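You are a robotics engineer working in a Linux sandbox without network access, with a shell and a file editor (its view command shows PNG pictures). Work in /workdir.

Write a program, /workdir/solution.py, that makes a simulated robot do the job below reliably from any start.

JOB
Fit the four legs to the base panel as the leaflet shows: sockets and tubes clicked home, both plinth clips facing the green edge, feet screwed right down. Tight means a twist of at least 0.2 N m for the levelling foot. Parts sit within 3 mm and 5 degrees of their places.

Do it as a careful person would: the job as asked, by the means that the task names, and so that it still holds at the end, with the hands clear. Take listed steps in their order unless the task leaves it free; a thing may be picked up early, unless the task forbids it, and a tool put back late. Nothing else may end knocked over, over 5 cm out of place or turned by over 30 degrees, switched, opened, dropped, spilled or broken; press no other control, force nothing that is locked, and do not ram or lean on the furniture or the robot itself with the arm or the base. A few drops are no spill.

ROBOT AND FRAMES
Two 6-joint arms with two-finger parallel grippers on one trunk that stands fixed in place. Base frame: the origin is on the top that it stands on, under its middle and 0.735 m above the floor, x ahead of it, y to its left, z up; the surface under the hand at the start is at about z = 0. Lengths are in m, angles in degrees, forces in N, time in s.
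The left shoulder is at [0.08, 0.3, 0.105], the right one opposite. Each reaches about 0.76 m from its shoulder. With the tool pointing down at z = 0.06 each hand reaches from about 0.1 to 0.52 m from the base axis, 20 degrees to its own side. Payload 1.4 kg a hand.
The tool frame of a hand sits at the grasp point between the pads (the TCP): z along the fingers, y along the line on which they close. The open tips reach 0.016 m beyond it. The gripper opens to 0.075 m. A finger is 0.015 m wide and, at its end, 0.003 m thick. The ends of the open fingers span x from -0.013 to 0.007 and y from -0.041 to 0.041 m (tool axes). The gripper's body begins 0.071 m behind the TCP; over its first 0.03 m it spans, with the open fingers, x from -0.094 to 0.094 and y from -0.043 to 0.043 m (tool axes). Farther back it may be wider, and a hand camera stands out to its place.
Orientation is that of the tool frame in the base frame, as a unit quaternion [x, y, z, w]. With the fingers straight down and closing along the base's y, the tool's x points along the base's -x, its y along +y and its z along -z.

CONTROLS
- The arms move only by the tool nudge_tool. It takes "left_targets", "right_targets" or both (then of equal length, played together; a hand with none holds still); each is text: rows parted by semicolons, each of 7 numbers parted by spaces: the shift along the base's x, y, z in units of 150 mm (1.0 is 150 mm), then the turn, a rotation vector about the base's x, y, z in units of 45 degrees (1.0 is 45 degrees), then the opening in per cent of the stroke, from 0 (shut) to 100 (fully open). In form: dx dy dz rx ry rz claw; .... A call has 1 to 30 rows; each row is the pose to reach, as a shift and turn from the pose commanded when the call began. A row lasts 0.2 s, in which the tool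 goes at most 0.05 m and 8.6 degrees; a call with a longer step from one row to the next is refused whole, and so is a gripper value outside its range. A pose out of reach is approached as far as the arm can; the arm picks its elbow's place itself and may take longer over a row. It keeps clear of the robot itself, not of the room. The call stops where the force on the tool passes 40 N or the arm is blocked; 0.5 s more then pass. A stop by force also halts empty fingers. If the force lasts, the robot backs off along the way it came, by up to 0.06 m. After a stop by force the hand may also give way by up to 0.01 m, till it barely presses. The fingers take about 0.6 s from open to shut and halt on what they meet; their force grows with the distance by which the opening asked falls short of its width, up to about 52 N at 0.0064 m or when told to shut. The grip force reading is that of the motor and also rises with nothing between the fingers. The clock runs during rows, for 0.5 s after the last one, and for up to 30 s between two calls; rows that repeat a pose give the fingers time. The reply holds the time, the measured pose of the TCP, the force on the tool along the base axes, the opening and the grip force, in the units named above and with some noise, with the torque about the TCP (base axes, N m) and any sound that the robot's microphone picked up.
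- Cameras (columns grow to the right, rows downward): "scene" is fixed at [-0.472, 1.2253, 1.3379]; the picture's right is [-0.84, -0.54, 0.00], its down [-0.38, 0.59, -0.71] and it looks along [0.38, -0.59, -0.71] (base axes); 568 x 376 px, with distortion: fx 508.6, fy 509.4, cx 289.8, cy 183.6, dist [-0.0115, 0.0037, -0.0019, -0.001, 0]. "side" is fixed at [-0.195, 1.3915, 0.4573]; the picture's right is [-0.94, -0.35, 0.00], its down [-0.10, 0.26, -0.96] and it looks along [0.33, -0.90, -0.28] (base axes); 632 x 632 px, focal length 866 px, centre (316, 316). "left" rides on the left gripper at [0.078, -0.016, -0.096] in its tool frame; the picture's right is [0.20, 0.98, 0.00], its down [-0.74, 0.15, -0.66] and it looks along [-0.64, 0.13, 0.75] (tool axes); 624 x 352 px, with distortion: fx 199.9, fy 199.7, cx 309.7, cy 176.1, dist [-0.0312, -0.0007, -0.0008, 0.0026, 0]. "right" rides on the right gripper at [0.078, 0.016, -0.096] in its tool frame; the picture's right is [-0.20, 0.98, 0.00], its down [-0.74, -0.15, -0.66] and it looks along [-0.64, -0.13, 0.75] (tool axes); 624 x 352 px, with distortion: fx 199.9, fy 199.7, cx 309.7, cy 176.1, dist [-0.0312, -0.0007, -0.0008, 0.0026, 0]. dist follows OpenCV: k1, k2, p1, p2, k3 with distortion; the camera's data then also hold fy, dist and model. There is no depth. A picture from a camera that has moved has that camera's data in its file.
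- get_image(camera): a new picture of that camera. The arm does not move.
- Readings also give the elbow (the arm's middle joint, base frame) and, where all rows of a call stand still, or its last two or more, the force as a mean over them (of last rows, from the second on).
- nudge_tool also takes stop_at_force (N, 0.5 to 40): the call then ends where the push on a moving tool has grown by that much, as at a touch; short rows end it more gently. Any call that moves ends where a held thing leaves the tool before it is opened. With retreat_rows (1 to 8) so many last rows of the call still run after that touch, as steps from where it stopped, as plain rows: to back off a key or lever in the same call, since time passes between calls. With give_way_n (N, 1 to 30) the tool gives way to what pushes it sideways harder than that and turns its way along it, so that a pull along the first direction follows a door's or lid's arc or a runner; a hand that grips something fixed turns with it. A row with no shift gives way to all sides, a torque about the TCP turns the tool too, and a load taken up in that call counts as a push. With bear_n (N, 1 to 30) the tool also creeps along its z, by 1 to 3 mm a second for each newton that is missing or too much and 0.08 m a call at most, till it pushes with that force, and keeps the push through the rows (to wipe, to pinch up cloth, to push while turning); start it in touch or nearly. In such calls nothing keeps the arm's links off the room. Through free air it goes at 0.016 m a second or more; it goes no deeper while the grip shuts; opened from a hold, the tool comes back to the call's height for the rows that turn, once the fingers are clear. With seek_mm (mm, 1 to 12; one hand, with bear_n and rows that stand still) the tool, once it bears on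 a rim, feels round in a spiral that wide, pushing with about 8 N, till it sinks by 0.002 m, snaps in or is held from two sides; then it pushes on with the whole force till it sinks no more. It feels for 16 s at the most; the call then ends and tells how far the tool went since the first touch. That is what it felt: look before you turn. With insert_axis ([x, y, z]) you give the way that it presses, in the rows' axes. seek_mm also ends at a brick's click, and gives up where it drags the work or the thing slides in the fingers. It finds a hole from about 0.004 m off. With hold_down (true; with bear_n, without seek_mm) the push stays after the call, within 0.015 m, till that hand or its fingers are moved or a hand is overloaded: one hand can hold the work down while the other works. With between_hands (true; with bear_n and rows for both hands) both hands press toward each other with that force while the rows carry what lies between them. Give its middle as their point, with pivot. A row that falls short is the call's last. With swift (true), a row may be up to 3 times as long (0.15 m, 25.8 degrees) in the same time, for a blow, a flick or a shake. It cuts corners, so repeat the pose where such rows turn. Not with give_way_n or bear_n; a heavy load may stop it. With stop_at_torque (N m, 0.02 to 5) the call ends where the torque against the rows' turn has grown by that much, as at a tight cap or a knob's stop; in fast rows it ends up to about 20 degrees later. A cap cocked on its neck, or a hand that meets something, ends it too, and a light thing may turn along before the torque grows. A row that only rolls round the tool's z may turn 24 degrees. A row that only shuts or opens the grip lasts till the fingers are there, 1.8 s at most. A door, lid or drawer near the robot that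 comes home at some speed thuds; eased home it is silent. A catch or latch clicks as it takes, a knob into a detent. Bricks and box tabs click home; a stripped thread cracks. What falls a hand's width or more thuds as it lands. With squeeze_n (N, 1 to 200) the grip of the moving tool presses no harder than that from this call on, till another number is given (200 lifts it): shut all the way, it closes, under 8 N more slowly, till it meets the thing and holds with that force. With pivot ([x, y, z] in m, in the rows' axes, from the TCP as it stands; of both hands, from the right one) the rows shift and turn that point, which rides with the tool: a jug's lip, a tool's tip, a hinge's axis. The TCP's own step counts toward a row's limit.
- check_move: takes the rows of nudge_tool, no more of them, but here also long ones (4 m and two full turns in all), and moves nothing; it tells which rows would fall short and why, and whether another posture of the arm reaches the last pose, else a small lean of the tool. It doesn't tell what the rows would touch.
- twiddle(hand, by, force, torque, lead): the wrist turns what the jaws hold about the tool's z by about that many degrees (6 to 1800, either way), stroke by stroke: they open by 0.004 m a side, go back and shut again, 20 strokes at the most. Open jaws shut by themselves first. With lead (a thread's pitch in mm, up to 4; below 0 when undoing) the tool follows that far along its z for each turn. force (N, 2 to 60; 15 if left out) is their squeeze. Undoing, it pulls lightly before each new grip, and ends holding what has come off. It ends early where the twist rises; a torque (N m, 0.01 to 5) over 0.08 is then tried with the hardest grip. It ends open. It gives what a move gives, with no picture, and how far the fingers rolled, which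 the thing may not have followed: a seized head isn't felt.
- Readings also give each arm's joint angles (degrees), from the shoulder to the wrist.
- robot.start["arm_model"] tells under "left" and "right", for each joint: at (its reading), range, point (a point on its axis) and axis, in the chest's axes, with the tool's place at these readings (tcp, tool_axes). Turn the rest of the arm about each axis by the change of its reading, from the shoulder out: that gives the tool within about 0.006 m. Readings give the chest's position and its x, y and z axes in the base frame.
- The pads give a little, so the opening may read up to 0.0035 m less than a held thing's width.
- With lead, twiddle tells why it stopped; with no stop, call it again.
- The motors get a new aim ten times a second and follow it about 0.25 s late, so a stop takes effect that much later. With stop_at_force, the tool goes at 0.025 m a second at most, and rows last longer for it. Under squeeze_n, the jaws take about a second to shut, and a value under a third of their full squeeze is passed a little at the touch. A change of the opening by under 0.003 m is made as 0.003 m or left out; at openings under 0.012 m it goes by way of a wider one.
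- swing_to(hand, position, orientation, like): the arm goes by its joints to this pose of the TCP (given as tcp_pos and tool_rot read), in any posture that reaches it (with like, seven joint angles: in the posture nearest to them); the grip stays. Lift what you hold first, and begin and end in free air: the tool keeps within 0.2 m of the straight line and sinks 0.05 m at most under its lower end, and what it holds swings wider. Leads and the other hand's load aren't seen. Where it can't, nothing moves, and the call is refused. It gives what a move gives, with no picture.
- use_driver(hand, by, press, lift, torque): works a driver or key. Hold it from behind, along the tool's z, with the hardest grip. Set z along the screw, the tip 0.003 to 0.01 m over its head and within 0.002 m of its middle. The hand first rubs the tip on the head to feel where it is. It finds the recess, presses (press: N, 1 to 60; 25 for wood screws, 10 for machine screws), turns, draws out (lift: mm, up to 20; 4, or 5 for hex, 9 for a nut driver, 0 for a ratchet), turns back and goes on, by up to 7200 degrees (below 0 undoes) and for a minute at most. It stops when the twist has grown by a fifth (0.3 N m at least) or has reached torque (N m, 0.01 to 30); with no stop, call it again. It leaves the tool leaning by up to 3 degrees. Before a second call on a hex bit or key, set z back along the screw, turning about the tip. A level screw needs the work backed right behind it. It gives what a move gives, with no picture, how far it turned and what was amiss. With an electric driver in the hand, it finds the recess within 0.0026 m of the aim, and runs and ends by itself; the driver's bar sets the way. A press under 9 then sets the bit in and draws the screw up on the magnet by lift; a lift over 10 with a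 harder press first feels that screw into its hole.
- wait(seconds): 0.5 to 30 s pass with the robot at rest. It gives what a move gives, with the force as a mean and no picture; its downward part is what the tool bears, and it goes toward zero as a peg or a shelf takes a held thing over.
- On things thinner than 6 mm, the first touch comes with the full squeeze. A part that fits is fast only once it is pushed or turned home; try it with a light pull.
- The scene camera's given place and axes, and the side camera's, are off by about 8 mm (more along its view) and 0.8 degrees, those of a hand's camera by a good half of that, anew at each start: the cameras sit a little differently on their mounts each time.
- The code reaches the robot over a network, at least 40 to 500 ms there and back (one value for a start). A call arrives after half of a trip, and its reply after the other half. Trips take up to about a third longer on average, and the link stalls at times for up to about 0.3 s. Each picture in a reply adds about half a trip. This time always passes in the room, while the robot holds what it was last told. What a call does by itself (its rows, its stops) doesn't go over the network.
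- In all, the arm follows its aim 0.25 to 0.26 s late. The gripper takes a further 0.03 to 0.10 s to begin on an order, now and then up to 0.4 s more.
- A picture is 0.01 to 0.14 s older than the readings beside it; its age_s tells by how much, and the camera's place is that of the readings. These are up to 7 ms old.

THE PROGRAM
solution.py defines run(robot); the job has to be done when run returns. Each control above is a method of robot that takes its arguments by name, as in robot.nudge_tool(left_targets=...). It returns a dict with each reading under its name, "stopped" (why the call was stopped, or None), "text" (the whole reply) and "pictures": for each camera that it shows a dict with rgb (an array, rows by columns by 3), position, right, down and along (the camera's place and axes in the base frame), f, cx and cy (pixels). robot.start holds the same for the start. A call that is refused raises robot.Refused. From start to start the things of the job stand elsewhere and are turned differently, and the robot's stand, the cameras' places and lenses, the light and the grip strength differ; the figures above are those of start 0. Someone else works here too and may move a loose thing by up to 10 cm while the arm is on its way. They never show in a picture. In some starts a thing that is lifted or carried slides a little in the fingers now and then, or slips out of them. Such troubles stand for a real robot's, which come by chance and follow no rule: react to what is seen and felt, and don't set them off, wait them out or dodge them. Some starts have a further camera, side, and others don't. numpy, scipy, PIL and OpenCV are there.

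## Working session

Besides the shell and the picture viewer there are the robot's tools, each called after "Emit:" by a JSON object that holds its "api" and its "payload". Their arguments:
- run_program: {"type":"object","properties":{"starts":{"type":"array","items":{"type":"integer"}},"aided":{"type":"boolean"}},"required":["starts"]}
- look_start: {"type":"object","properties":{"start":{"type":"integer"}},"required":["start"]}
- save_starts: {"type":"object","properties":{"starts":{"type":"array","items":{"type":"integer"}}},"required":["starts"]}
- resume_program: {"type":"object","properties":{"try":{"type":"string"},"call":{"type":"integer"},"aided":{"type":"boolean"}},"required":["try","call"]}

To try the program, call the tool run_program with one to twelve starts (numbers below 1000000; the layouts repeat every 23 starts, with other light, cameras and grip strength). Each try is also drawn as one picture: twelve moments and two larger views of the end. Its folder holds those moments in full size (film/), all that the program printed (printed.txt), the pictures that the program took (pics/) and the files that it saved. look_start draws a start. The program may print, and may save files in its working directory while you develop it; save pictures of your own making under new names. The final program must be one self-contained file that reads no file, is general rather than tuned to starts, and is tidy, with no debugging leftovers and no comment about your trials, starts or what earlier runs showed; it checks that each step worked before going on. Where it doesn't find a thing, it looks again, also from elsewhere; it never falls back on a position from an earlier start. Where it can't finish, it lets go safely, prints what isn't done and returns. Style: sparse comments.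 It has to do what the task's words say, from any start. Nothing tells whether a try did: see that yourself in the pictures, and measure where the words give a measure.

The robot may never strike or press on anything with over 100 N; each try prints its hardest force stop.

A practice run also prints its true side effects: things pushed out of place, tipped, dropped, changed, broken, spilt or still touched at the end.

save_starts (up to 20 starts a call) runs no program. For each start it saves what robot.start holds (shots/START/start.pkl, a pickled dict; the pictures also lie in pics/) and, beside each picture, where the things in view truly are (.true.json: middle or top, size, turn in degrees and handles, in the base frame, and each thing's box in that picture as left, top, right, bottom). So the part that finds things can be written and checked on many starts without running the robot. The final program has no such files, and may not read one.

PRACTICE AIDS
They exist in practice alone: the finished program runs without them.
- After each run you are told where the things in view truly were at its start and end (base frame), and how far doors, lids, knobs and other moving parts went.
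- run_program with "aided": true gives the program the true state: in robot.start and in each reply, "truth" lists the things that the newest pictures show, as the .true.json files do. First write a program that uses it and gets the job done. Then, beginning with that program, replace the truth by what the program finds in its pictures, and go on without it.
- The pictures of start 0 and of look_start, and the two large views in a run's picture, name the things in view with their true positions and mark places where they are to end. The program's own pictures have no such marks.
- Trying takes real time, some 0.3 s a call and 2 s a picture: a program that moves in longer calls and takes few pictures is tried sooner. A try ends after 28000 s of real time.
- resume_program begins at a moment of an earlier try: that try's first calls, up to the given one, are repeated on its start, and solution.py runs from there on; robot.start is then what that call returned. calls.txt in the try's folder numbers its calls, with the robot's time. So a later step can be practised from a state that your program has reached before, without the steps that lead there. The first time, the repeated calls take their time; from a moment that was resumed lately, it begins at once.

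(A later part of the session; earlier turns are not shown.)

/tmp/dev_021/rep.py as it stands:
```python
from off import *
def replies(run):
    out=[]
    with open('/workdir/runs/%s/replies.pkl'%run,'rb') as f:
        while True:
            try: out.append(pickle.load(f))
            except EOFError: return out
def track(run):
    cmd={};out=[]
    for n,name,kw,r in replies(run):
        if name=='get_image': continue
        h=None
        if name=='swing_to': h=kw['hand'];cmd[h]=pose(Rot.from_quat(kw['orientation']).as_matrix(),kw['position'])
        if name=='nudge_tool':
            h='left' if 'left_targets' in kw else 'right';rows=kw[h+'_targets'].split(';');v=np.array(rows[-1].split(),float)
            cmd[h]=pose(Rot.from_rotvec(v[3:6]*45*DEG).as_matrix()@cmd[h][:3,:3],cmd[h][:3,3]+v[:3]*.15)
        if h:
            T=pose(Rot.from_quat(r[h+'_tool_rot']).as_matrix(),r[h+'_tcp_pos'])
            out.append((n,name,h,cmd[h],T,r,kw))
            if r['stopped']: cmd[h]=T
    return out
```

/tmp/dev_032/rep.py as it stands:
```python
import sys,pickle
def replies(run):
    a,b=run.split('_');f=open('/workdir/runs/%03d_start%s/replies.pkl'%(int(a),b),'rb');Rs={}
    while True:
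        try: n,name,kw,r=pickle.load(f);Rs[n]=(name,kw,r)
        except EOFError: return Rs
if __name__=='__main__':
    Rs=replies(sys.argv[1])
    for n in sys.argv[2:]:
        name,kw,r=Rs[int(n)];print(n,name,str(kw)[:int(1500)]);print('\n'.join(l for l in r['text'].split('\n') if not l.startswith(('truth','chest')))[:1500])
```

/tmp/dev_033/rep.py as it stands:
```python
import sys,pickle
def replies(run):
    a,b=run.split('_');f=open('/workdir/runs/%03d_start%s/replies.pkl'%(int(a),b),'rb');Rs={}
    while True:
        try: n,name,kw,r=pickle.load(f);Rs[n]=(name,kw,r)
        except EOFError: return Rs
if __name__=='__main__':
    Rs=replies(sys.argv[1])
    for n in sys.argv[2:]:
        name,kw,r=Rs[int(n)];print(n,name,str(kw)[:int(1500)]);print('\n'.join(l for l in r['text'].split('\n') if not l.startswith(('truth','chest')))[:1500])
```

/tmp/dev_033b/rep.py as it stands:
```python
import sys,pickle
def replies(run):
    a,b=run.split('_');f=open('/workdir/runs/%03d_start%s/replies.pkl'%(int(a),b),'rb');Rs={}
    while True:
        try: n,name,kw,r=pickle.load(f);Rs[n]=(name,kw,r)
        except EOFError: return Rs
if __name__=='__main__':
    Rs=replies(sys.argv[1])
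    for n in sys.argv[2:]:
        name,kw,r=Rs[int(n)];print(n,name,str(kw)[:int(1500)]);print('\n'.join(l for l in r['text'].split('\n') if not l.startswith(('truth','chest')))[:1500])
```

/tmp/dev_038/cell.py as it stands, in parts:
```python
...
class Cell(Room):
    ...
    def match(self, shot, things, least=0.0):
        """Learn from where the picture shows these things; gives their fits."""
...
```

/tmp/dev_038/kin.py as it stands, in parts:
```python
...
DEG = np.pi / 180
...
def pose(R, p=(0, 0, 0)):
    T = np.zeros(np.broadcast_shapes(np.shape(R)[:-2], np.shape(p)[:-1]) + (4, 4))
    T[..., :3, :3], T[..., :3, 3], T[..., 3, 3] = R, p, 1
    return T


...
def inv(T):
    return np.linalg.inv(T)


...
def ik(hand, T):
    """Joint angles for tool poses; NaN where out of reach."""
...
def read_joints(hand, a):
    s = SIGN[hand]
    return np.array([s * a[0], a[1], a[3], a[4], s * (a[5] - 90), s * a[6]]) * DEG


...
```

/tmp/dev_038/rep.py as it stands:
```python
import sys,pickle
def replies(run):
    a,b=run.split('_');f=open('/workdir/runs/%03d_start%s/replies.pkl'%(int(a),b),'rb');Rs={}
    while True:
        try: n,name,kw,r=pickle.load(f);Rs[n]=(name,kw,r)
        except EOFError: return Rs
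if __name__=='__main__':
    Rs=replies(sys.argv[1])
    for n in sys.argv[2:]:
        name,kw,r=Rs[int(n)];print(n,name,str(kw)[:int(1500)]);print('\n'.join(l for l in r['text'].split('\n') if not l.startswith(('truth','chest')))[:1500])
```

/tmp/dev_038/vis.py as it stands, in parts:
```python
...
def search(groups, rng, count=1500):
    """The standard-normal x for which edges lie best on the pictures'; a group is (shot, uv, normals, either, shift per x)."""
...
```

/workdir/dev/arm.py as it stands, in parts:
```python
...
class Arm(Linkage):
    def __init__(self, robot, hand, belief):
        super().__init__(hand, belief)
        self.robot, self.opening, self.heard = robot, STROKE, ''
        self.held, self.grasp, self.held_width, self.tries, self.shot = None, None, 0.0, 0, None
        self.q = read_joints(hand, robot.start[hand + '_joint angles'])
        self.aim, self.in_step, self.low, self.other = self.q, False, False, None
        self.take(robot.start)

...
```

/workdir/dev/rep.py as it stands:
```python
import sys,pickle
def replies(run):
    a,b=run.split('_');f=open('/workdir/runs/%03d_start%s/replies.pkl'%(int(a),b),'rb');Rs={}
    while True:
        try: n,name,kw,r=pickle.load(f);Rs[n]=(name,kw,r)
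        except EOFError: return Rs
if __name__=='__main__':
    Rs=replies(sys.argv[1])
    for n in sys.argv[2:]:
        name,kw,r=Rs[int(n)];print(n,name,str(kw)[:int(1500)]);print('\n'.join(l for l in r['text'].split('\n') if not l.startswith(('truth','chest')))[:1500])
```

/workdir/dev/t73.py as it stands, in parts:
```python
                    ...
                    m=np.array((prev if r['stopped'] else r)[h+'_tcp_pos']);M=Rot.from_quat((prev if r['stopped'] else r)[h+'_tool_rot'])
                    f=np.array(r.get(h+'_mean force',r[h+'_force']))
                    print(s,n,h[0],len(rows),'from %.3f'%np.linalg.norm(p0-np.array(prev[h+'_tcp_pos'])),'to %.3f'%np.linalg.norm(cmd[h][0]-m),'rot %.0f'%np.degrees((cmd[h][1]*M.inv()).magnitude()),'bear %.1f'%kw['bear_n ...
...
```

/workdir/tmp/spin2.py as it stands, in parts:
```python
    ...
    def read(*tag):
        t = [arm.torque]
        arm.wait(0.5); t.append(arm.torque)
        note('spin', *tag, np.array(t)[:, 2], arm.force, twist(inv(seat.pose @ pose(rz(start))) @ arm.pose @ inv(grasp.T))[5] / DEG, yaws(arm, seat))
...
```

```bash
cd /workdir/dev; cat > t74.py <<'E'
import numpy as np,sys,glob,re
from rep import replies
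from scipy.spatial.transform import Rotation as Rot
np.set_printoptions(linewidth=220,suppress=True,precision=0)
out=[]
for f in sorted(glob.glob('/workdir/runs/*/replies.pkl')):
    a,b=re.search(r'(\d+)_start(\d+)',f).groups()
    try: Rs=replies('%d_%s'%(int(a),b))
    except Exception as e: print(f,e);continue
    cmd={};prev=None
    if a in ('035','036','037'):
        Rs={**{k:v for k,v in replies('34_137').items() if k<=306},**Rs}
    for n in sorted(Rs):
        name,kw,r=Rs[n]
        if name=='swing_to': cmd[kw['hand']]=(np.array(kw['position']),Rot.from_quat(kw['orientation']))
        if name=='nudge_tool':
            h='left' if 'left_targets' in kw else 'right'
            rows=np.array([[float(v) for v in x.split()] for x in kw[h+'_targets'].split(';')])
            if h in cmd and prev:
                p0,R0=cmd[h]
                P=p0+rows[:,:3]*.15
                cmd[h]=(P[-1],Rot.from_rotvec(rows[-1,3:6]*45,degrees=True)*R0)
                blocked='blocked' in (r['stopped'] or '')
                m0,m=np.array(prev[h+'_tcp_pos']),np.array(r[h+'_tcp_pos']);M=Rot.from_quat(r[h+'_tool_rot'])
                d=np.linalg.norm(P-m,axis=1)
                if 'out of reach' in r['text']: del cmd[h]
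                elif blocked or (not r['stopped'] and d[-1]>0.1205):
                    out.append((d[-1],'%s_%s'%(a,b),n,h[0],'B' if 'bear_n' in kw else '-',len(rows),'from %.0f'%(1e3*np.linalg.norm(p0-m0)),(d*1e3)[-8:],'moved %.1f'%(1e3*np.linalg.norm(m-m0)),'rot %.0f'%np.degrees((cmd[h][1]*M.inv()).magnitude()),(cmd[h][0]-m)*1e3,'%.1fs'%(r['time']-prev['time']),(r['stopped'] or '')[8:18]))
        if r.get('stopped'):
            for h in ('left','right'): cmd[h]=(np.array(r[h+'_tcp_pos']),Rot.from_quat(r[h+'_tool_rot']))
        if 'left_tcp_pos' in r: prev=r
for o in sorted(out,key=lambda o:o[0]): print(*o[1:])
E
OMP_NUM_THREADS=1 python3 t74.py | cut -c1-200 | tail -90
```

```text
023_21 1312 l - 2 from 74 [83. 83.] moved 7.1 rot 24 [-43.  57. -42.] 1.5s in row 2 (
019_7 629 r - 9 from 97 [105. 106. 107. 107. 107. 107. 107. 107.] moved 5.7 rot 21 [-57. -40. -81.] 3.4s in row 9 (
022_6 259 r - 12 from 29 [ 72.  80.  88.  96. 105. 113. 113. 113.] moved 0.9 rot 20 [-40. -37. -99.] 3.7s in row 12 
038_147 371 r - 12 from 33 [ 75.  84.  92. 101. 109. 118. 118. 118.] moved 2.1 rot 21 [ -41.  -45. -101.] 3.5s in row 12 
024_66 256 r - 4 from 112 [116. 121. 121. 121.] moved 0.5 rot 23 [ -33.  -40. -109.] 1.4s 
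022_12 389 l - 4 from 112 [116. 121. 121. 121.] moved 0.6 rot 29 [-56.  62. -87.] 1.4s 
021_0 368 r - 5 from 101 [107. 114. 121. 121. 121.] moved 1.4 rot 21 [ -24.  -60. -102.] 1.7s 
024_67 257 r - 4 from 112 [116. 121. 121. 121.] moved 0.7 rot 23 [ -30.  -42. -109.] 1.3s 
021_0 450 r - 6 from 90 [ 96. 104. 112. 121. 121. 121.] moved 2.9 rot 21 [ -28.  -61. -100.] 1.8s 
021_18 815 r - 4 from 107 [113. 121. 121. 121.] moved 1.5 rot 25 [ -33.  -53. -103.] 1.5s 
021_0 280 r - 6 from 90 [ 96. 104. 112. 121. 121. 121.] moved 2.9 rot 20 [ -28.  -60. -101.] 1.7s 
021_18 617 r - 6 from 97 [101. 108. 114. 121. 121. 121.] moved 2.6 rot 23 [ -47.  -13. -110.] 1.9s 
021_0 320 r - 6 from 90 [ 96. 104. 113. 121. 121. 121.] moved 2.8 rot 21 [ -28.  -60. -101.] 1.8s 
021_8 280 l - 4 from 108 [113. 121. 121. 121.] moved 3.0 rot 25 [-66.  19. -99.] 1.5s 
021_0 262 r - 6 from 90 [ 96. 104. 113. 121. 121. 121.] moved 2.4 rot 20 [ -27.  -61. -101.] 1.8s 
038_147 264 r B 6 from 96 [100. 107. 114. 121. 121. 121.] moved 3.5 rot 24 [-67. -27. -97.] 1.8s 
021_0 346 r - 6 from 88 [ 95. 103. 112. 121. 121. 121.] moved 2.6 rot 20 [ -28.  -59. -102.] 1.8s 
023_1 620 r - 11 from 37 [ 75.  85.  94. 103. 112. 121. 121. 121.] moved 1.0 rot 19 [ -29.  -43. -110.] 3.3s in row 11 
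013_12 290 l - 5 from 101 [106. 114. 122. 122. 122.] moved 2.4 rot 24 [ -58.   -7. -107.] 1.6s 
021_0 347 r - 3 from 121 [122. 122. 122.] moved 0.2 rot 20 [ -29.  -60. -102.] 1.1s 
013_5 275 r - 5 from 102 [107. 115. 122. 122. 122.] moved 2.1 rot 22 [ -11.  -41. -115.] 1.7s 
038_140 605 r B 6 from 97 [101. 108. 115. 122. 122. 122.] moved 3.7 rot 22 [  15.  -40. -115.] 2.1s 
038_145 316 r B 6 from 98 [101. 108. 116. 123. 123. 123.] moved 4.1 rot 24 [ -43.   -8. -115.] 1.7s 
024_49 422 l - 5 from 104 [114. 118. 123. 123. 123.] moved 6.4 rot 32 [ -43.   20. -113.] 1.6s in row 4 (
013_7 360 l - 4 from 115 [118. 123. 123. 123.] moved 4.2 rot 27 [-77.  28. -92.] 1.6s 
038_141 337 l B 6 from 104 [105. 111. 117. 124. 124. 124.] moved 5.6 rot 28 [ -58.   39. -101.] 1.9s 
038_148 392 r B 6 from 104 [106. 112. 118. 124. 124. 124.] moved 4.1 rot 26 [  -0.  -57. -110.] 2.3s 
038_148 326 l B 6 from 104 [105. 112. 118. 124. 124. 124.] moved 5.6 rot 29 [-73.  14. -99.] 2.2s 
029_115 293 r - 4 from 106 [118. 124. 124. 124.] moved 6.1 rot 23 [ -47.  -18. -114.] 2.0s in row 4 (
038_147 290 r B 5 from 111 [114. 119. 125. 125. 125.] moved 2.6 rot 27 [-70. -37. -96.] 1.6s 
029_121 405 r - 4 from 104 [118. 125. 125. 125.] moved 5.7 rot 23 [ -46.  -40. -109.] 2.2s in row 4 (
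021_0 470 r - 5 from 98 [110. 118. 126. 126. 126.] moved 5.1 rot 22 [ -27.  -59. -108.] 2.0s in row 5 (
021_10 315 r - 4 from 106 [120. 127. 127. 127.] moved 6.3 rot 24 [ -49.  -20. -116.] 2.1s in row 4 (
021_0 298 r - 5 from 103 [114. 121. 128. 128. 128.] moved 4.9 rot 22 [ -25.  -60. -110.] 2.0s in row 5 (
038_142 258 l B 5 from 107 [112. 120. 128. 128. 128.] moved 3.3 rot 26 [ -62.    2. -112.] 1.6s 
013_7 286 r - 6 from 92 [104. 112. 120. 128. 128. 128.] moved 4.2 rot 26 [ -65.  -39. -103.] 2.5s in row 6 (
021_0 411 r - 5 from 100 [113. 121. 129. 129. 129.] moved 5.2 rot 23 [ -27.  -62. -109.] 2.0s in row 5 (
013_5 386 l - 5 from 108 [120. 125. 129. 129. 129.] moved 8.2 rot 32 [ -78.   21. -101.] 1.9s in row 5 (
017_7 665 r - 7 from 7 [ 29.  55.  80. 106. 114. 122. 129.] moved 3.5 rot 28 [-70. -50. -96.] 2.8s in row 7 (
038_139 363 l B 6 from 108 [111. 117. 123. 129. 129. 129.] moved 4.1 rot 30 [-88.  24. -92.] 1.8s 
012_12 282 l - 9 from 105 [110. 114. 118. 122. 126. 130. 130. 130.] moved 4.3 rot 27 [ -70.    3. -110.] 2.4s 
012_7 174 r - 7 from 99 [110. 115. 120. 125. 130. 130. 130.] moved 6.4 rot 22 [ -56.  -42. -110.] 1.9s in row 6 (
012_5 289 r - 8 from 102 [105. 110. 115. 120. 126. 131. 131. 131.] moved 2.0 rot 23 [ -15.  -46. -122.] 2.4s 
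036_137 311 r B 5 from 118 [121. 127. 133. 133. 133.] moved 2.6 rot 25 [ -61.  -15. -117.] 1.9s 
038_139 292 r B 6 from 107 [110. 118. 126. 134. 134. 134.] moved 4.8 rot 24 [ -48.  -18. -123.] 1.8s 
012_3 398 r - 7 from 101 [113. 119. 124. 129. 134. 134. 134.] moved 7.2 rot 23 [ -63.  -43. -110.] 2.2s in row 7 (
012_3 324 r - 7 from 101 [113. 119. 124. 129. 134. 134. 134.] moved 7.5 rot 23 [ -63.  -42. -111.] 2.0s in row 7 (
012_3 103 r - 7 from 104 [115. 120. 126. 131. 136. 136. 136.] moved 6.4 rot 23 [ -67.  -44. -110.] 2.0s in row 7 (
038_146 291 r B 6 from 103 [116. 124. 131. 139. 139. 139.] moved 5.4 rot 26 [ -53.  -17. -127.] 2.3s in row 6 (
038_149 252 r B 6 from 103 [117. 125. 132. 140. 140. 140.] moved 5.7 rot 26 [ -54.  -19. -128.] 2.7s in row 6 (
012_7 99 r - 8 from 107 [118. 123. 127. 132. 136. 141. 141. 141.] moved 7.2 rot 26 [ -72.  -53. -109.] 2.0s in row 7 (
037_137 311 r B 6 from 120 [121. 128. 135. 141. 141. 141.] moved 5.3 rot 27 [ -68.  -17. -123.] 2.1s 
038_143 272 r B 6 from 105 [118. 126. 134. 141. 141. 141.] moved 4.9 rot 26 [ -54.  -19. -129.] 2.4s in row 6 (
012_3 249 r - 7 from 108 [123. 128. 133. 138. 144. 144. 144.] moved 9.9 rot 24 [ -64.  -42. -121.] 1.6s in row 4 (
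012_3 176 r - 7 from 108 [123. 128. 133. 139. 144. 144. 144.] moved 10.2 rot 24 [ -65.  -42. -121.] 1.6s in row 5 (
038_148 281 r B 6 from 107 [121. 129. 137. 145. 145. 145.] moved 5.2 rot 27 [ -59.  -28. -129.] 2.6s in row 6 (
038_141 267 r B 7 from 110 [120. 127. 134. 140. 147. 147. 147.] moved 4.0 rot 31 [ -72.  -44. -120.] 2.6s in row 7 (
036_137 312 r B 5 from 133 [135. 142. 149. 149. 149.] moved 5.6 rot 29 [ -74.  -19. -128.] 1.9s 
038_144 982 r B 7 from 103 [116. 124. 133. 141. 150. 150. 150.] moved 4.5 rot 29 [ -59.  -53. -127.] 2.7s in row 7 (
038_147 265 r B 6 from 121 [135. 142. 149. 156. 156. 156.] moved 7.5 rot 32 [ -90.  -39. -121.] 2.3s in row 6 (
037_137 312 r B 5 from 141 [144. 151. 158. 158. 158.] moved 4.3 rot 31 [ -80.  -22. -135.] 2.0s 
036_137 313 r B 5 from 149 [154. 161. 168. 168. 168.] moved 1.6 rot 33 [ -87.  -24. -142.] 2.0s 
012_12 283 l - 10 from 130 [150. 154. 159. 163. 167. 171. 171. 171.] moved 8.1 rot 35 [ -96.    5. -141.] 3.1s in row 10 
012_5 290 r - 9 from 131 [148. 153. 159. 164. 169. 174. 174. 174.] moved 7.1 rot 31 [ -24.  -65. -160.] 3.0s in row 9 (
036_137 314 r B 5 from 168 [187. 194. 201. 201. 201.] moved 12.4 rot 40 [-106.  -30. -168.] 1.5s in row 4 (
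```

```bash
cd /workdir/dev; cat > t75.py <<'E'
import numpy as np,sys,glob,re
exec(open('kin.py').read())
from rep import replies
np.set_printoptions(linewidth=220,suppress=True,precision=0)
out=[]
for f in sorted(glob.glob('/workdir/runs/*/replies.pkl')):
    a,b=re.search(r'(\d+)_start(\d+)',f).groups()
    try: Rs=replies('%d_%s'%(int(a),b))
    except Exception as e: print(f,e);continue
    cmd={};prev=None
    if a in ('035','036','037'):
        Rs={**{k:v for k,v in replies('34_137').items() if k<=306},**Rs}
    for n in sorted(Rs):
        name,kw,r=Rs[n]
        if name=='swing_to': cmd[kw['hand']]=(np.array(kw['position']),Rot.from_quat(kw['orientation']))
        if name=='nudge_tool':
            h='left' if 'left_targets' in kw else 'right'
            rows=np.array([[float(v) for v in x.split()] for x in kw[h+'_targets'].split(';')])
            if h in cmd and prev:
                p0,R0=cmd[h]
                P=p0+rows[:,:3]*.15
                cmd[h]=(P[-1],Rot.from_rotvec(rows[-1,3:6]*45,degrees=True)*R0)
                blocked='blocked' in (r['stopped'] or '')
                m0,m=np.array(prev[h+'_tcp_pos']),np.array(r[h+'_tcp_pos'])
                d=np.linalg.norm(P[-1]-(m0 if blocked else m))
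                if 'out of reach' in r['text']: del cmd[h]
                elif blocked or (not r['stopped'] and d>0.112):
                    qa=ik(h,pose(cmd[h][1].as_matrix(),cmd[h][0]));qm=read_joints(h,(prev if blocked else r)[h+'_joint angles'])
                    out.append((blocked,d,'%s_%s'%(a,b),n,h[0],'B' if 'bear_n' in kw else '-',len(rows),'from %.0f to %.0f'%(1e3*np.linalg.norm(p0-m0),1e3*d),np.round((qa-qm)/DEG,0),np.round(qa/DEG),(r['stopped'] or '')[8:18],'S'*('snap' in r['text']),np.array(r.get(h+'_mean force',r[h+'_force']))))
        if r.get('stopped'):
            for h in ('left','right'): cmd[h]=(np.array(r[h+'_tcp_pos']),Rot.from_quat(r[h+'_tool_rot']))
        if 'left_tcp_pos' in r: prev=r
import pickle;pickle.dump(out,open('/tmp/blk.pkl','wb'))
for o in sorted(out,key=lambda o:o[:2]):
    if o[0] or o[1]>0.1225: print(*o[2:])
ok=np.array([o[8] for o in out if not o[0]]);print(len(ok),np.abs(ok).max(0))
E
OMP_NUM_THREADS=1 python3 t75.py | cut -c1-200 | tail -90
```

```text
038_145 316 r B 6 from 98 to 123 [ -0.   7.   3.   3. -20.  -1.] [ 54.  49.  78.  63.  35. -99.]  S [-0.  1. 21.]
013_7 360 l - 4 from 115 to 123 [ 0.  6.  5. 13. 11. -0.] [-38.  18. 123.  25. -41. -42.]  S [ 2. -0. 22.]
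038_141 337 l B 6 from 104 to 124 [  0.   6.   5.  11. -18.   0.] [ -1.  24. 120.  26.  47.  54.]  S [ 2. -1. 25.]
038_148 392 r B 6 from 104 to 124 [-0.  7.  4.  2. 22. -0.] [ 40.  37. 100.  51. -24.  98.]  S [ 1.  0. 25.]
038_148 326 l B 6 from 104 to 124 [ -0.   6.   5.  13. -16.   0.] [ 14.  17. 130.  20.  49.  50.]   [ 1. -0. 25.]
038_147 290 r B 5 from 111 to 125 [-0. 10.  5. 11. -5.  0.] [37. 46. 69. 70.  9. 29.]  S [ 1.  1. 29.]
038_142 258 l B 5 from 107 to 128 [ 0.  8.  4.  1. 22.  0.] [-48.  45.  88.  60. -20.  92.]  S [-0. -0. 25.]
038_139 363 l B 6 from 108 to 129 [  0.   6.   5.  14. -16.  -0.] [ 11.  16. 125.  32.  38.  53.]   [ 2. -2. 24.]
012_12 282 l - 9 from 105 to 130 [-0.  7.  4.  3. 22.  0.] [-49.  40.  96.  53. -15.  98.]  S [-1. -0. 24.]
012_5 289 r - 8 from 102 to 131 [ 0.  7.  4.  4. 17.  0.] [ 28.  61.  58.  58. -54. -73.]   [-0.  0. 20.]
036_137 311 r B 5 from 118 to 133 [  0.   8.   4.   4. -19.  -0.] [  53.   48.   84.   58.   22. -104.]   [-0. -1. 24.]
038_139 292 r B 6 from 107 to 134 [ -0.   8.   3.   5. -19.  -0.] [  61.   64.   54.   68.   26. -106.]  S [ 0.  1. 21.]
037_137 311 r B 6 from 120 to 141 [ -0.   8.   5.   4. -21.  -0.] [  53.   48.   84.   59.   20. -104.]   [ 1.  1. 26.]
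036_137 312 r B 5 from 133 to 149 [ -0.   9.   5.   5. -23.  -0.] [  53.   49.   84.   59.   19. -104.]  S [ 0.  1. 27.]
037_137 312 r B 5 from 141 to 158 [ -0.   9.   5.   6. -24.  -0.] [  53.   50.   85.   60.   17. -104.]  S [ 1.  1. 29.]
036_137 313 r B 5 from 149 to 168 [ -0.  10.   5.   6. -26.  -0.] [  53.   50.   85.   60.   15. -104.]   [ 1.  1. 32.]
023_21 1312 l - 2 from 74 to 77 [ 0.  3.  6. 12. -1. -1.] [-50.  -5. 152.  37.  47. -82.] in row 2 (  [-0. -0.  1.]
019_7 629 r - 9 from 97 to 101 [ 5.  3.  5. 10. 20. 18.] [ 36.  20. 100.  35.   5.   5.] in row 9 (  [-2. -1.  2.]
022_6 259 r - 12 from 29 to 112 [ 0.  5.  4. 11.  2. -0.] [ 35.  30. 113. -11. -30. -10.] in row 12   [-0.  1. 11.]
024_49 422 l - 5 from 104 to 117 [ 0.  5.  3. -8. 31. -1.] [-79.  16. 146.  32. -36.  67.] in row 4 (  [-2. -1.  5.]
029_115 293 r - 4 from 106 to 118 [ -0.   6.   4.   5. -15.  -0.] [  60.   56.   66.   59.   26. -107.] in row 4 (  [-0. -1. 16.]
038_147 371 r - 12 from 33 to 119 [-0.  5.  4. 11.  2.  1.] [ 41.  43.  85.  16. -26. -21.] in row 12   [ 0.  1. 11.]
029_121 405 r - 4 from 104 to 119 [-0.  5.  4. 13.  3. -0.] [ 35.  32. 113. -11. -33. -11.] in row 4 (  [-0.  0. 13.]
023_1 620 r - 11 from 37 to 121 [-0.  5.  4. 11. -1. -0.] [57. 59. 59. 19.  9.  1.] in row 11   [ 0.  1. 10.]
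021_0 470 r - 5 from 98 to 121 [-0.  6.  4. 11. -6. -0.] [78. 51. 78. 24. 35. 35.] in row 5 (  [-1. -1. 14.]
021_10 315 r - 4 from 106 to 121 [ -0.   6.   4.   6. -16.  -0.] [  60.   54.   70.   57.   25. -105.] in row 4 (  [ 0. -1. 16.]
013_5 386 l - 5 from 108 to 121 [-0.  6.  5. -1. 30.  0.] [-76.  12. 131.  47. -10.  85.] in row 5 ( S [-1. -0. 30.]
021_0 298 r - 5 from 103 to 123 [-0.  6.  4. 10. -4. -0.] [78. 49. 83. 17. 33. 31.] in row 5 (  [-0. -1. 14.]
021_0 411 r - 5 from 100 to 124 [-0.  6.  4. 11. -7. -0.] [78. 50. 81. 21. 33. 33.] in row 5 (  [-1.  0. 14.]
012_7 174 r - 7 from 99 to 124 [-0. 11.  6.  3.  0. -0.] [34. 64. 54. 72. -1. -4.] in row 6 (  [1. 3. 6.]
013_7 286 r - 6 from 92 to 124 [ 0.  5.  4. 14.  4.  0.] [ 22.  26. 122.  -1. -38. -19.] in row 6 (  [ 0.  0. 16.]
012_3 324 r - 7 from 101 to 127 [ 0. 11.  6.  4. -0. -1.] [35. 58. 64. 67.  7. 30.] in row 7 (  [-2. -0. 31.]
012_3 398 r - 7 from 101 to 127 [-0. 11.  7.  4. -0. -1.] [34. 58. 64. 66.  4. 20.] in row 7 (  [-1. -1. 30.]
012_3 103 r - 7 from 104 to 130 [-0. 11.  6.  5. -1.  1.] [35. 58. 65. 67.  7. 30.] in row 7 (  [-0. -2. 30.]
017_7 665 r - 7 from 7 to 132 [  4.  -7.  27. -12.  22.  30.] [ 28.  26.  94.  46. -22. -25.] in row 7 (  [-0.  1.  2.]
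012_7 99 r - 8 from 107 to 134 [-0. 12.  6.  6.  0. -0.] [34. 58. 65. 67. -3. -9.] in row 7 (  [1. 1. 3.]
012_3 176 r - 7 from 108 to 134 [-0. 12.  7.  4. -1. -0.] [35. 58. 65. 67.  7. 31.] in row 5 (  [0. 1. 3.]
012_3 249 r - 7 from 108 to 134 [-0. 12.  7.  3. -1. -0.] [35. 58. 65. 67.  7. 31.] in row 4 (  [-0.  1.  3.]
038_146 291 r B 6 from 103 to 134 [ -0.   8.   4.   5. -18.  -0.] [  60.   63.   57.   67.   23. -100.] in row 6 (  [-1. -1. 20.]
038_149 252 r B 6 from 103 to 135 [ -0.   7.   4.   5. -18.  -0.] [  60.   59.   62.   62.   22. -103.] in row 6 (  [ 0.  0. 20.]
038_143 272 r B 6 from 105 to 137 [ -0.   7.   4.   5. -18.  -0.] [  60.   61.   60.   65.   23. -106.] in row 6 ( S [-0.  0. 21.]
038_148 281 r B 6 from 107 to 140 [ -0.   7.   5.   8. -17.  -1.] [  59.   53.   74.   55.   22. -109.] in row 6 ( S [ 1.  1. 21.]
038_141 267 r B 7 from 110 to 143 [-0.  7.  5. 16.  8. -0.] [ 19.  30. 119.   6. -47. -29.] in row 7 ( S [ 0.  1. 22.]
038_144 982 r B 7 from 103 to 146 [-0.  6.  5. 16.  3.  0.] [ 34.  34. 112.  -5. -34. -13.] in row 7 ( S [ 2.  2. 16.]
038_147 265 r B 6 from 121 to 148 [  0.   9.   6.  12. -15.  -0.] [48. 38. 98. 42. 34. 49.] in row 6 (  [ 1.  0. 25.]
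012_12 283 l - 10 from 130 to 163 [-0.  9.  6.  4. 28.  0.] [-49.  42.  97.  53.  -9.  98.] in row 10   [-1.  0. 29.]
012_5 290 r - 9 from 131 to 167 [ 0. 10.  5.  6. 22.  0.] [ 28.  63.  60.  59. -49. -73.] in row 9 (  [-1. -0. 25.]
036_137 314 r B 5 from 168 to 189 [ -0.  11.   6.   7. -29.  -0.] [  53.   51.   86.   61.   12. -104.] in row 4 (  [0. 1. 2.]
178 [ 1. 10.  8. 17. 28.  1.]
```

```bash
cd /workdir/runs; python3 - <<'E'
import glob,re
rows=[]
for f in sorted(glob.glob('0[23]*/notes.txt')):
    L=open(f).read().split('\n');last=0;snap=False;kind=None;best=0
    for l in L:
        if 'checkpoint' in l: best=0
        if "heard: snap" in l: snap=True
        m=re.match(r'\d+ #\d+ push (\S+) \[.*?\] \[(\S+) (\S+) (\S+)\] (\S+)',l)
        if m:
            fz=float(m[4]);w=float(m[5])
            if snap: rows.append(('tube' if w<0.037 else 'socket',best,fz,float(m[1]),f[:13]));snap=False
            best=max(best,fz)
        elif 'left True' in l: snap=False
for k in ('tube','socket'):
    r=sorted([x for x in rows if x[0]==k],key=lambda x:-x[1])
    print(k,len(r));print([x[1:] for x in r[:14]]);print('upper',sorted([x[2] for x in r])[::-1][:14],'low',sorted([x[2] for x in r])[:10])
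E
```

```text
tube 333
[(34.8, 19.0, 22.0, '024_start49/n'), (34.2, 18.2, 22.0, '023_start16/n'), (27.4, 28.7, 36.0, '027_start109/'), (26.9, 31.2, 35.0, '038_start149/'), (26.8, 30.0, 36.0, '021_start12/n'), (26.6, 29.7, 36.0, '029_start120/'), (26.3, 30.1, 36.0, '029_start123/'), (26.1, 28.6, 32.0, '023_start2/no'), (25.9, 30.2, 35.0, '038_start140/'), (25.9, 28.8, 35.0, '038_start148/'), (25.8, 28.5, 32.0, '027_start122/'), (25.7, 29.5, 36.0, '022_start15/n'), (25.7, 29.4, 31.0, '037_start137/'), (25.6, 29.6, 32.0, '021_start2/no')]
upper [31.2, 30.2, 30.1, 30.0, 29.9, 29.7, 29.6, 29.6, 29.5, 29.4, 29.3, 28.8, 28.8, 28.8] low [14.3, 14.4, 14.7, 14.9, 15.2, 15.3, 15.4, 15.9, 16.0, 16.0]
socket 344
[(37.7, 19.7, 22.0, '038_start140/'), (26.6, 27.5, 32.0, '024_start62/n'), (26.3, 28.3, 32.0, '024_start63/n'), (26.1, 28.7, 32.0, '027_start102/'), (26.1, 27.2, 31.0, '038_start145/'), (25.7, 27.8, 32.0, '021_start3/no'), (25.6, 28.9, 32.0, '023_start7/no'), (25.4, 28.4, 32.0, '024_start67/n'), (25.3, 24.4, 27.0, '027_start103/'), (25.3, 26.5, 31.0, '038_start148/'), (25.2, 27.7, 32.0, '029_start111/'), (25.1, 27.5, 32.0, '022_start0/no'), (24.9, 26.8, 32.0, '023_start7/no'), (24.8, 28.2, 32.0, '023_start3/no')]
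upper [28.9, 28.7, 28.5, 28.4, 28.3, 28.2, 27.8, 27.7, 27.7, 27.5, 27.5, 27.4, 27.2, 27.1] low [13.9, 14.0, 14.1, 14.1, 14.2, 14.2, 14.2, 14.2, 14.3, 14.4]
```

```bash
cd /workdir/runs; grep -v "fits\|align\|truth\|travel\|found\|spare" 038_start140/notes.txt | awk '/checkpoint/{c++} c>=1 && c<=4' | cut -c1-170 | head -110
```

```text
115 #61 checkpoint 
115 #61 choose [[0.0 4.4 0.7 0.3] [0.0 2.4 0.7 0.3] [0.0 1.1 0.7 0.3] [0.0 2.3 0.7 0.3]]
115 #61 reach left socket [0.22 -0.073 0.028] tilt 10
150 #72 gripped 0.0421 [0.9 0.1 -1.1 -1.0 -0.0 0.5]
153 #75 in hand 0.0421 [-1.2 0.1 0.4 0.2 -0.3 -0.0] True
153 #75 deliver 2 0.03139
158 #78 in hand 0.0421 [-1.3 0.1 0.4 0.4 -0.4 0.8] True
161 #81 in hand 0.0421 [-1.2 0.2 0.2 0.6 -0.5 1.4] True
166 #85 in hand 0.0421 [-1.2 0.2 0.2 0.8 -0.5 1.8] True
166 #85 hover [-1.0 1.2 17.1 -0.7 -0.6]
170 #87 sunk [-0.1 -0.2 9.4 -1.5 0.1] [-1.2 1.3 -0.0]
172 #88 tried [0.6 0.1 3.4 -0.6 -0.5] [1.9 -1.4 9.5]
174 #89 push 3 [0.3 -0.1 3.9 -0.5 -0.5] [1.4 -1.0 6.2] 0.0421
176 #90 push 12 [0.7 -0.1 1.7 -0.6 -0.4] [1.4 -0.9 14.4] 0.0421
177 #91 push 17 [1.1 -0.1 0.3 -0.5 -0.5] [0.8 -0.6 18.1] 0.0421
179 #92 push 22 [1.5 -0.1 -1.0 -0.6 -0.4] [-0.0 0.1 20.9] 0.0421
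181 #93 said ['heard: snap']
181 #93 push 27 [2.0 0.0 -4.6 -0.7 -0.3] [-1.4 0.3 23.7] 0.0421
183 #94 eased [-0.244 0.06 -0.744 -0.13 -0.46] [-0.94 0.67 -0.56] 0.0421
188 #98 left True [-0.018 -0.012 -0.089 -0.119 -0.085] 120.1
188 #98 checkpoint 
188 #98 choose [[2.5 0.7 0.3] [1.1 0.7 0.3] [2.4 0.7 0.3]]
188 #98 reach left socket [0.096 0.656 0.022] tilt 10
210 #108 gripped 0.0421 [-1.0 -0.2 1.5 0.3 -0.9 -0.3]
213 #111 in hand 0.0421 [1.2 0.1 -1.7 0.1 0.5 0.5] True
213 #111 deliver 3 0.006851
221 #115 in hand 0.0421 [1.2 0.1 -1.7 0.2 0.4 0.3] True
225 #118 in hand 0.0421 [1.3 0.1 -1.7 0.2 0.3 0.4] True
230 #122 in hand 0.0421 [1.3 0.1 -1.6 0.2 0.2 0.4] True
230 #122 hover [-1.4 -0.1 16.3 0.3 0.3]
234 #124 sunk [0.2 -0.1 10.0 -0.7 0.4] [-0.68 0.05 0.49]
235 #125 tried [0.5 0.4 4.3 -0.4 0.3] [1.6 0.1 9.6]
237 #126 push 3 [0.6 0.2 4.4 -0.3 0.3] [1.3 -0.2 7.9] 0.0421
239 #127 push 12 [0.9 0.5 2.9 -0.4 0.3] [1.6 0.2 14.1] 0.0421
240 #128 push 17 [1.2 0.0 1.5 -0.2 0.2] [0.2 -0.2 17.3] 0.0421
242 #129 said ['heard: snap']
242 #129 push 22 [1.6 0.1 -2.6 -0.2 0.3] [-0.8 0.5 19.4] 0.0421
244 #130 eased [0.423 0.235 -0.116 0.131 0.218] [-0.4 0.1 1.8] 0.0421
251 #135 left True [-0.089 0.008 -0.026 -0.031 0.297] 169.1
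251 #135 checkpoint 
251 #135 choose [[1.1 0.8] [2.4 0.8]]
251 #135 reach right socket [0.371 -0.08 0.022] tilt 30
279 #149 gripped 0.0407 [-1.5 1.1 -1.3 0.3 -0.9 -0.1]
284 #153 in hand 0.0407 [0.956 0.075 0.291 -0.208 0.812 -0.364] True
284 #153 deliver 0 1.001
290 #157 TROUBLE the socket slipped out
306 #168 plate 0 True 32.19 -3.221 -0.6024 [-1.5 -1.1 7.7 -8.7 -7.8]
306 #168 left True [-1.5 -1.1 7.7 -8.7 -7.8] -0.6024
306 #168 reach left socket [0.219 0.029 0.036] tilt 10
340 #186 gripped 0.0407 [0.6 0.0 0.3 -0.5 2.1 0.1]
341 #187 push 3 [-0.7 -0.7 6.5 0.4 0.1] [0.7 -1.0 8.9] 0.0407
343 #188 push 12 [-0.0 -0.3 5.8 0.3 0.1] [0.1 -0.6 15.7] 0.0407
345 #189 push 17 [0.1 -0.4 5.6 0.4 0.1] [0.4 -0.6 20.2] 0.0407
347 #190 push 22 [0.5 -1.2 4.4 0.2 0.2] [-0.3 -0.8 24.6] 0.0407
348 #191 push 27 [1.8 -3.0 1.4 -0.1 0.7] [0.2 -0.7 27.8] 0.0405
350 #192 push 31 [1.4 -3.2 0.4 -0.2 0.8] [0.2 -1.4 30.3] 0.0405
351 #193 push 35 [1.3 -3.0 -0.1 -0.1 0.8] [0.1 0.4 34.5] 0.0405
353 #194 push 38 [1.6 -3.0 -0.5 -0.1 0.9] [0.1 -0.0 37.7] 0.0405
355 #195 eased [-0.7 0.8 6.4 0.5 -0.4] [0.2 -0.4 5.7] 0.0405
365 #202 plate 0 False -1.464 -3.286 8.188e-18 [0.0 0.0 10.5 0.0 0.0]
373 #206 plate 0 False -17.19 -19.51 1.497e-17 [-0.0 0.0 5.0 0.0 -0.0]
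379 #210 plate 0 False -29.28 -30.77 -1.689e-18 [0.0 0.0 11.5 0.0 0.0]
379 #210 left False [0.0 0.0 11.5 0.0 0.0] -1.689e-18
404 #223 choose [[7.0 17.9] [0.8 15.4]]
404 #223 reach right socket [0.231 0.033 0.044] tilt 135
433 #234 gripped 0.0568 [0.452 0.238 -0.058 0.103 -0.576 -0.14]
437 #238 TROUBLE the socket slipped out
453 #249 plate 0 False -10.22 -10.75 -1.692e-17 [-0.0 0.0 0.0 0.0 -0.0]
458 #253 plate 0 False -21.47 -29.06 2.465e-17 [0.0 0.0 0.0 0.0 -0.0]
465 #257 plate 0 False -36.98 -45.24 -2.199e-19 [-0.0 -0.0 1.0 0.0 -0.0]
465 #257 left False [-0.0 -0.0 1.0 0.0 -0.0] -2.199e-19
495 #271 choose [[0.8 13.5] [0.8 13.6]]
495 #271 reach left socket [0.124 0.023 0.026] tilt 110
532 #285 gripped 0.0559 [-1.2 -1.8 -0.1 0.7 -0.8 -0.1]
535 #288 in hand 0.0559 [0.22 0.02 -0.365 -0.194 0.742 -0.247] True
535 #288 deliver 0 1000
535 #288 put down 29.62 [0.309 0.114 0.045] [-0.0 -0.965 -0.264]
541 #291 in hand 0.0559 [0.078 0.024 -0.11 -0.808 0.691 -0.147] True
552 #298 choose [[0.8 12.2] [0.8 12.2]]
552 #298 reach right socket [0.306 0.115 0.044] tilt -60
589 #311 gripped 0.0414 [2.4 2.8 0.4 -1.2 -0.7 0.8]
593 #315 in hand 0.0414 [-2.3 0.1 0.2 1.3 0.8 -0.4] True
593 #315 deliver 0 1000
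593 #315 put down 13.19 [0.39 -0.31 0.022] [0.0 0.462 0.887]
603 #318 in hand 0.0407 [-2.6 0.0 1.1 1.2 1.7 -0.4] True
613 #325 choose [[0.8 0.8] [0.8 8.3]]
613 #325 reach right socket [0.388 -0.308 0.022] tilt 10
635 #338 gripped 0.0421 [-0.2 2.0 -1.1 4.6 -4.0 0.3]
638 #341 in hand 0.0421 [-0.5 -0.0 -2.5 -0.4 4.7 -2.8] True
638 #341 deliver 0 0.2296
648 #345 in hand 0.0421 [-0.4 -0.0 -2.4 -0.4 4.1 -2.7] True
652 #348 in hand 0.0421 [-0.3 -0.0 -2.4 -0.4 3.9 -2.9] True
655 #351 in hand 0.0421 [-0.3 -0.1 -2.5 -0.4 3.8 -2.9] True
655 #351 hover [-1.1 -1.8 18.3 0.1 0.6]
659 #353 sunk [-0.2 0.4 10.2 -0.6 -0.6] [-0.14 -0.13 0.52]
661 #354 tried [0.3 0.2 3.9 -0.4 -0.1] [0.8 1.1 9.2]
662 #355 push 3 [0.1 0.1 4.1 -0.4 -0.0] [0.3 0.3 6.0] 0.0421
664 #356 push 12 [1.1 0.3 2.2 -0.4 -0.0] [0.5 0.5 13.5] 0.0421
666 #357 push 17 [1.5 0.8 1.1 -0.5 -0.1] [0.1 0.1 15.7] 0.0421
668 #358 said ['heard: snap']
668 #358 push 22 [1.7 1.0 -2.7 -0.5 -0.2] [-0.6 0.6 19.7] 0.0421
670 #359 eased [0.373 -0.439 -0.531 -0.256 0.172] [-0.14 0.65 0.33] 0.0421
675 #363 left True [-0.047 -0.016 -0.084 -0.099 -0.068] -89.86
675 #363 checkpoint 
675 #363 choose [[0.791]]
675 #363 reach left socket [0.339 0.351 0.022] tilt 20
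698 #374 gripped 0.0409 [0.585 -0.185 -0.212 -0.136 0.577 0.079]
701 #377 in hand 0.0409 [-0.231 0.069 0.252 0.154 -0.514 0.496] True
701 #377 deliver 1 0.3401
708 #381 in hand 0.0409 [-0.272 0.091 0.325 0.15 -0.338 0.395] True
```

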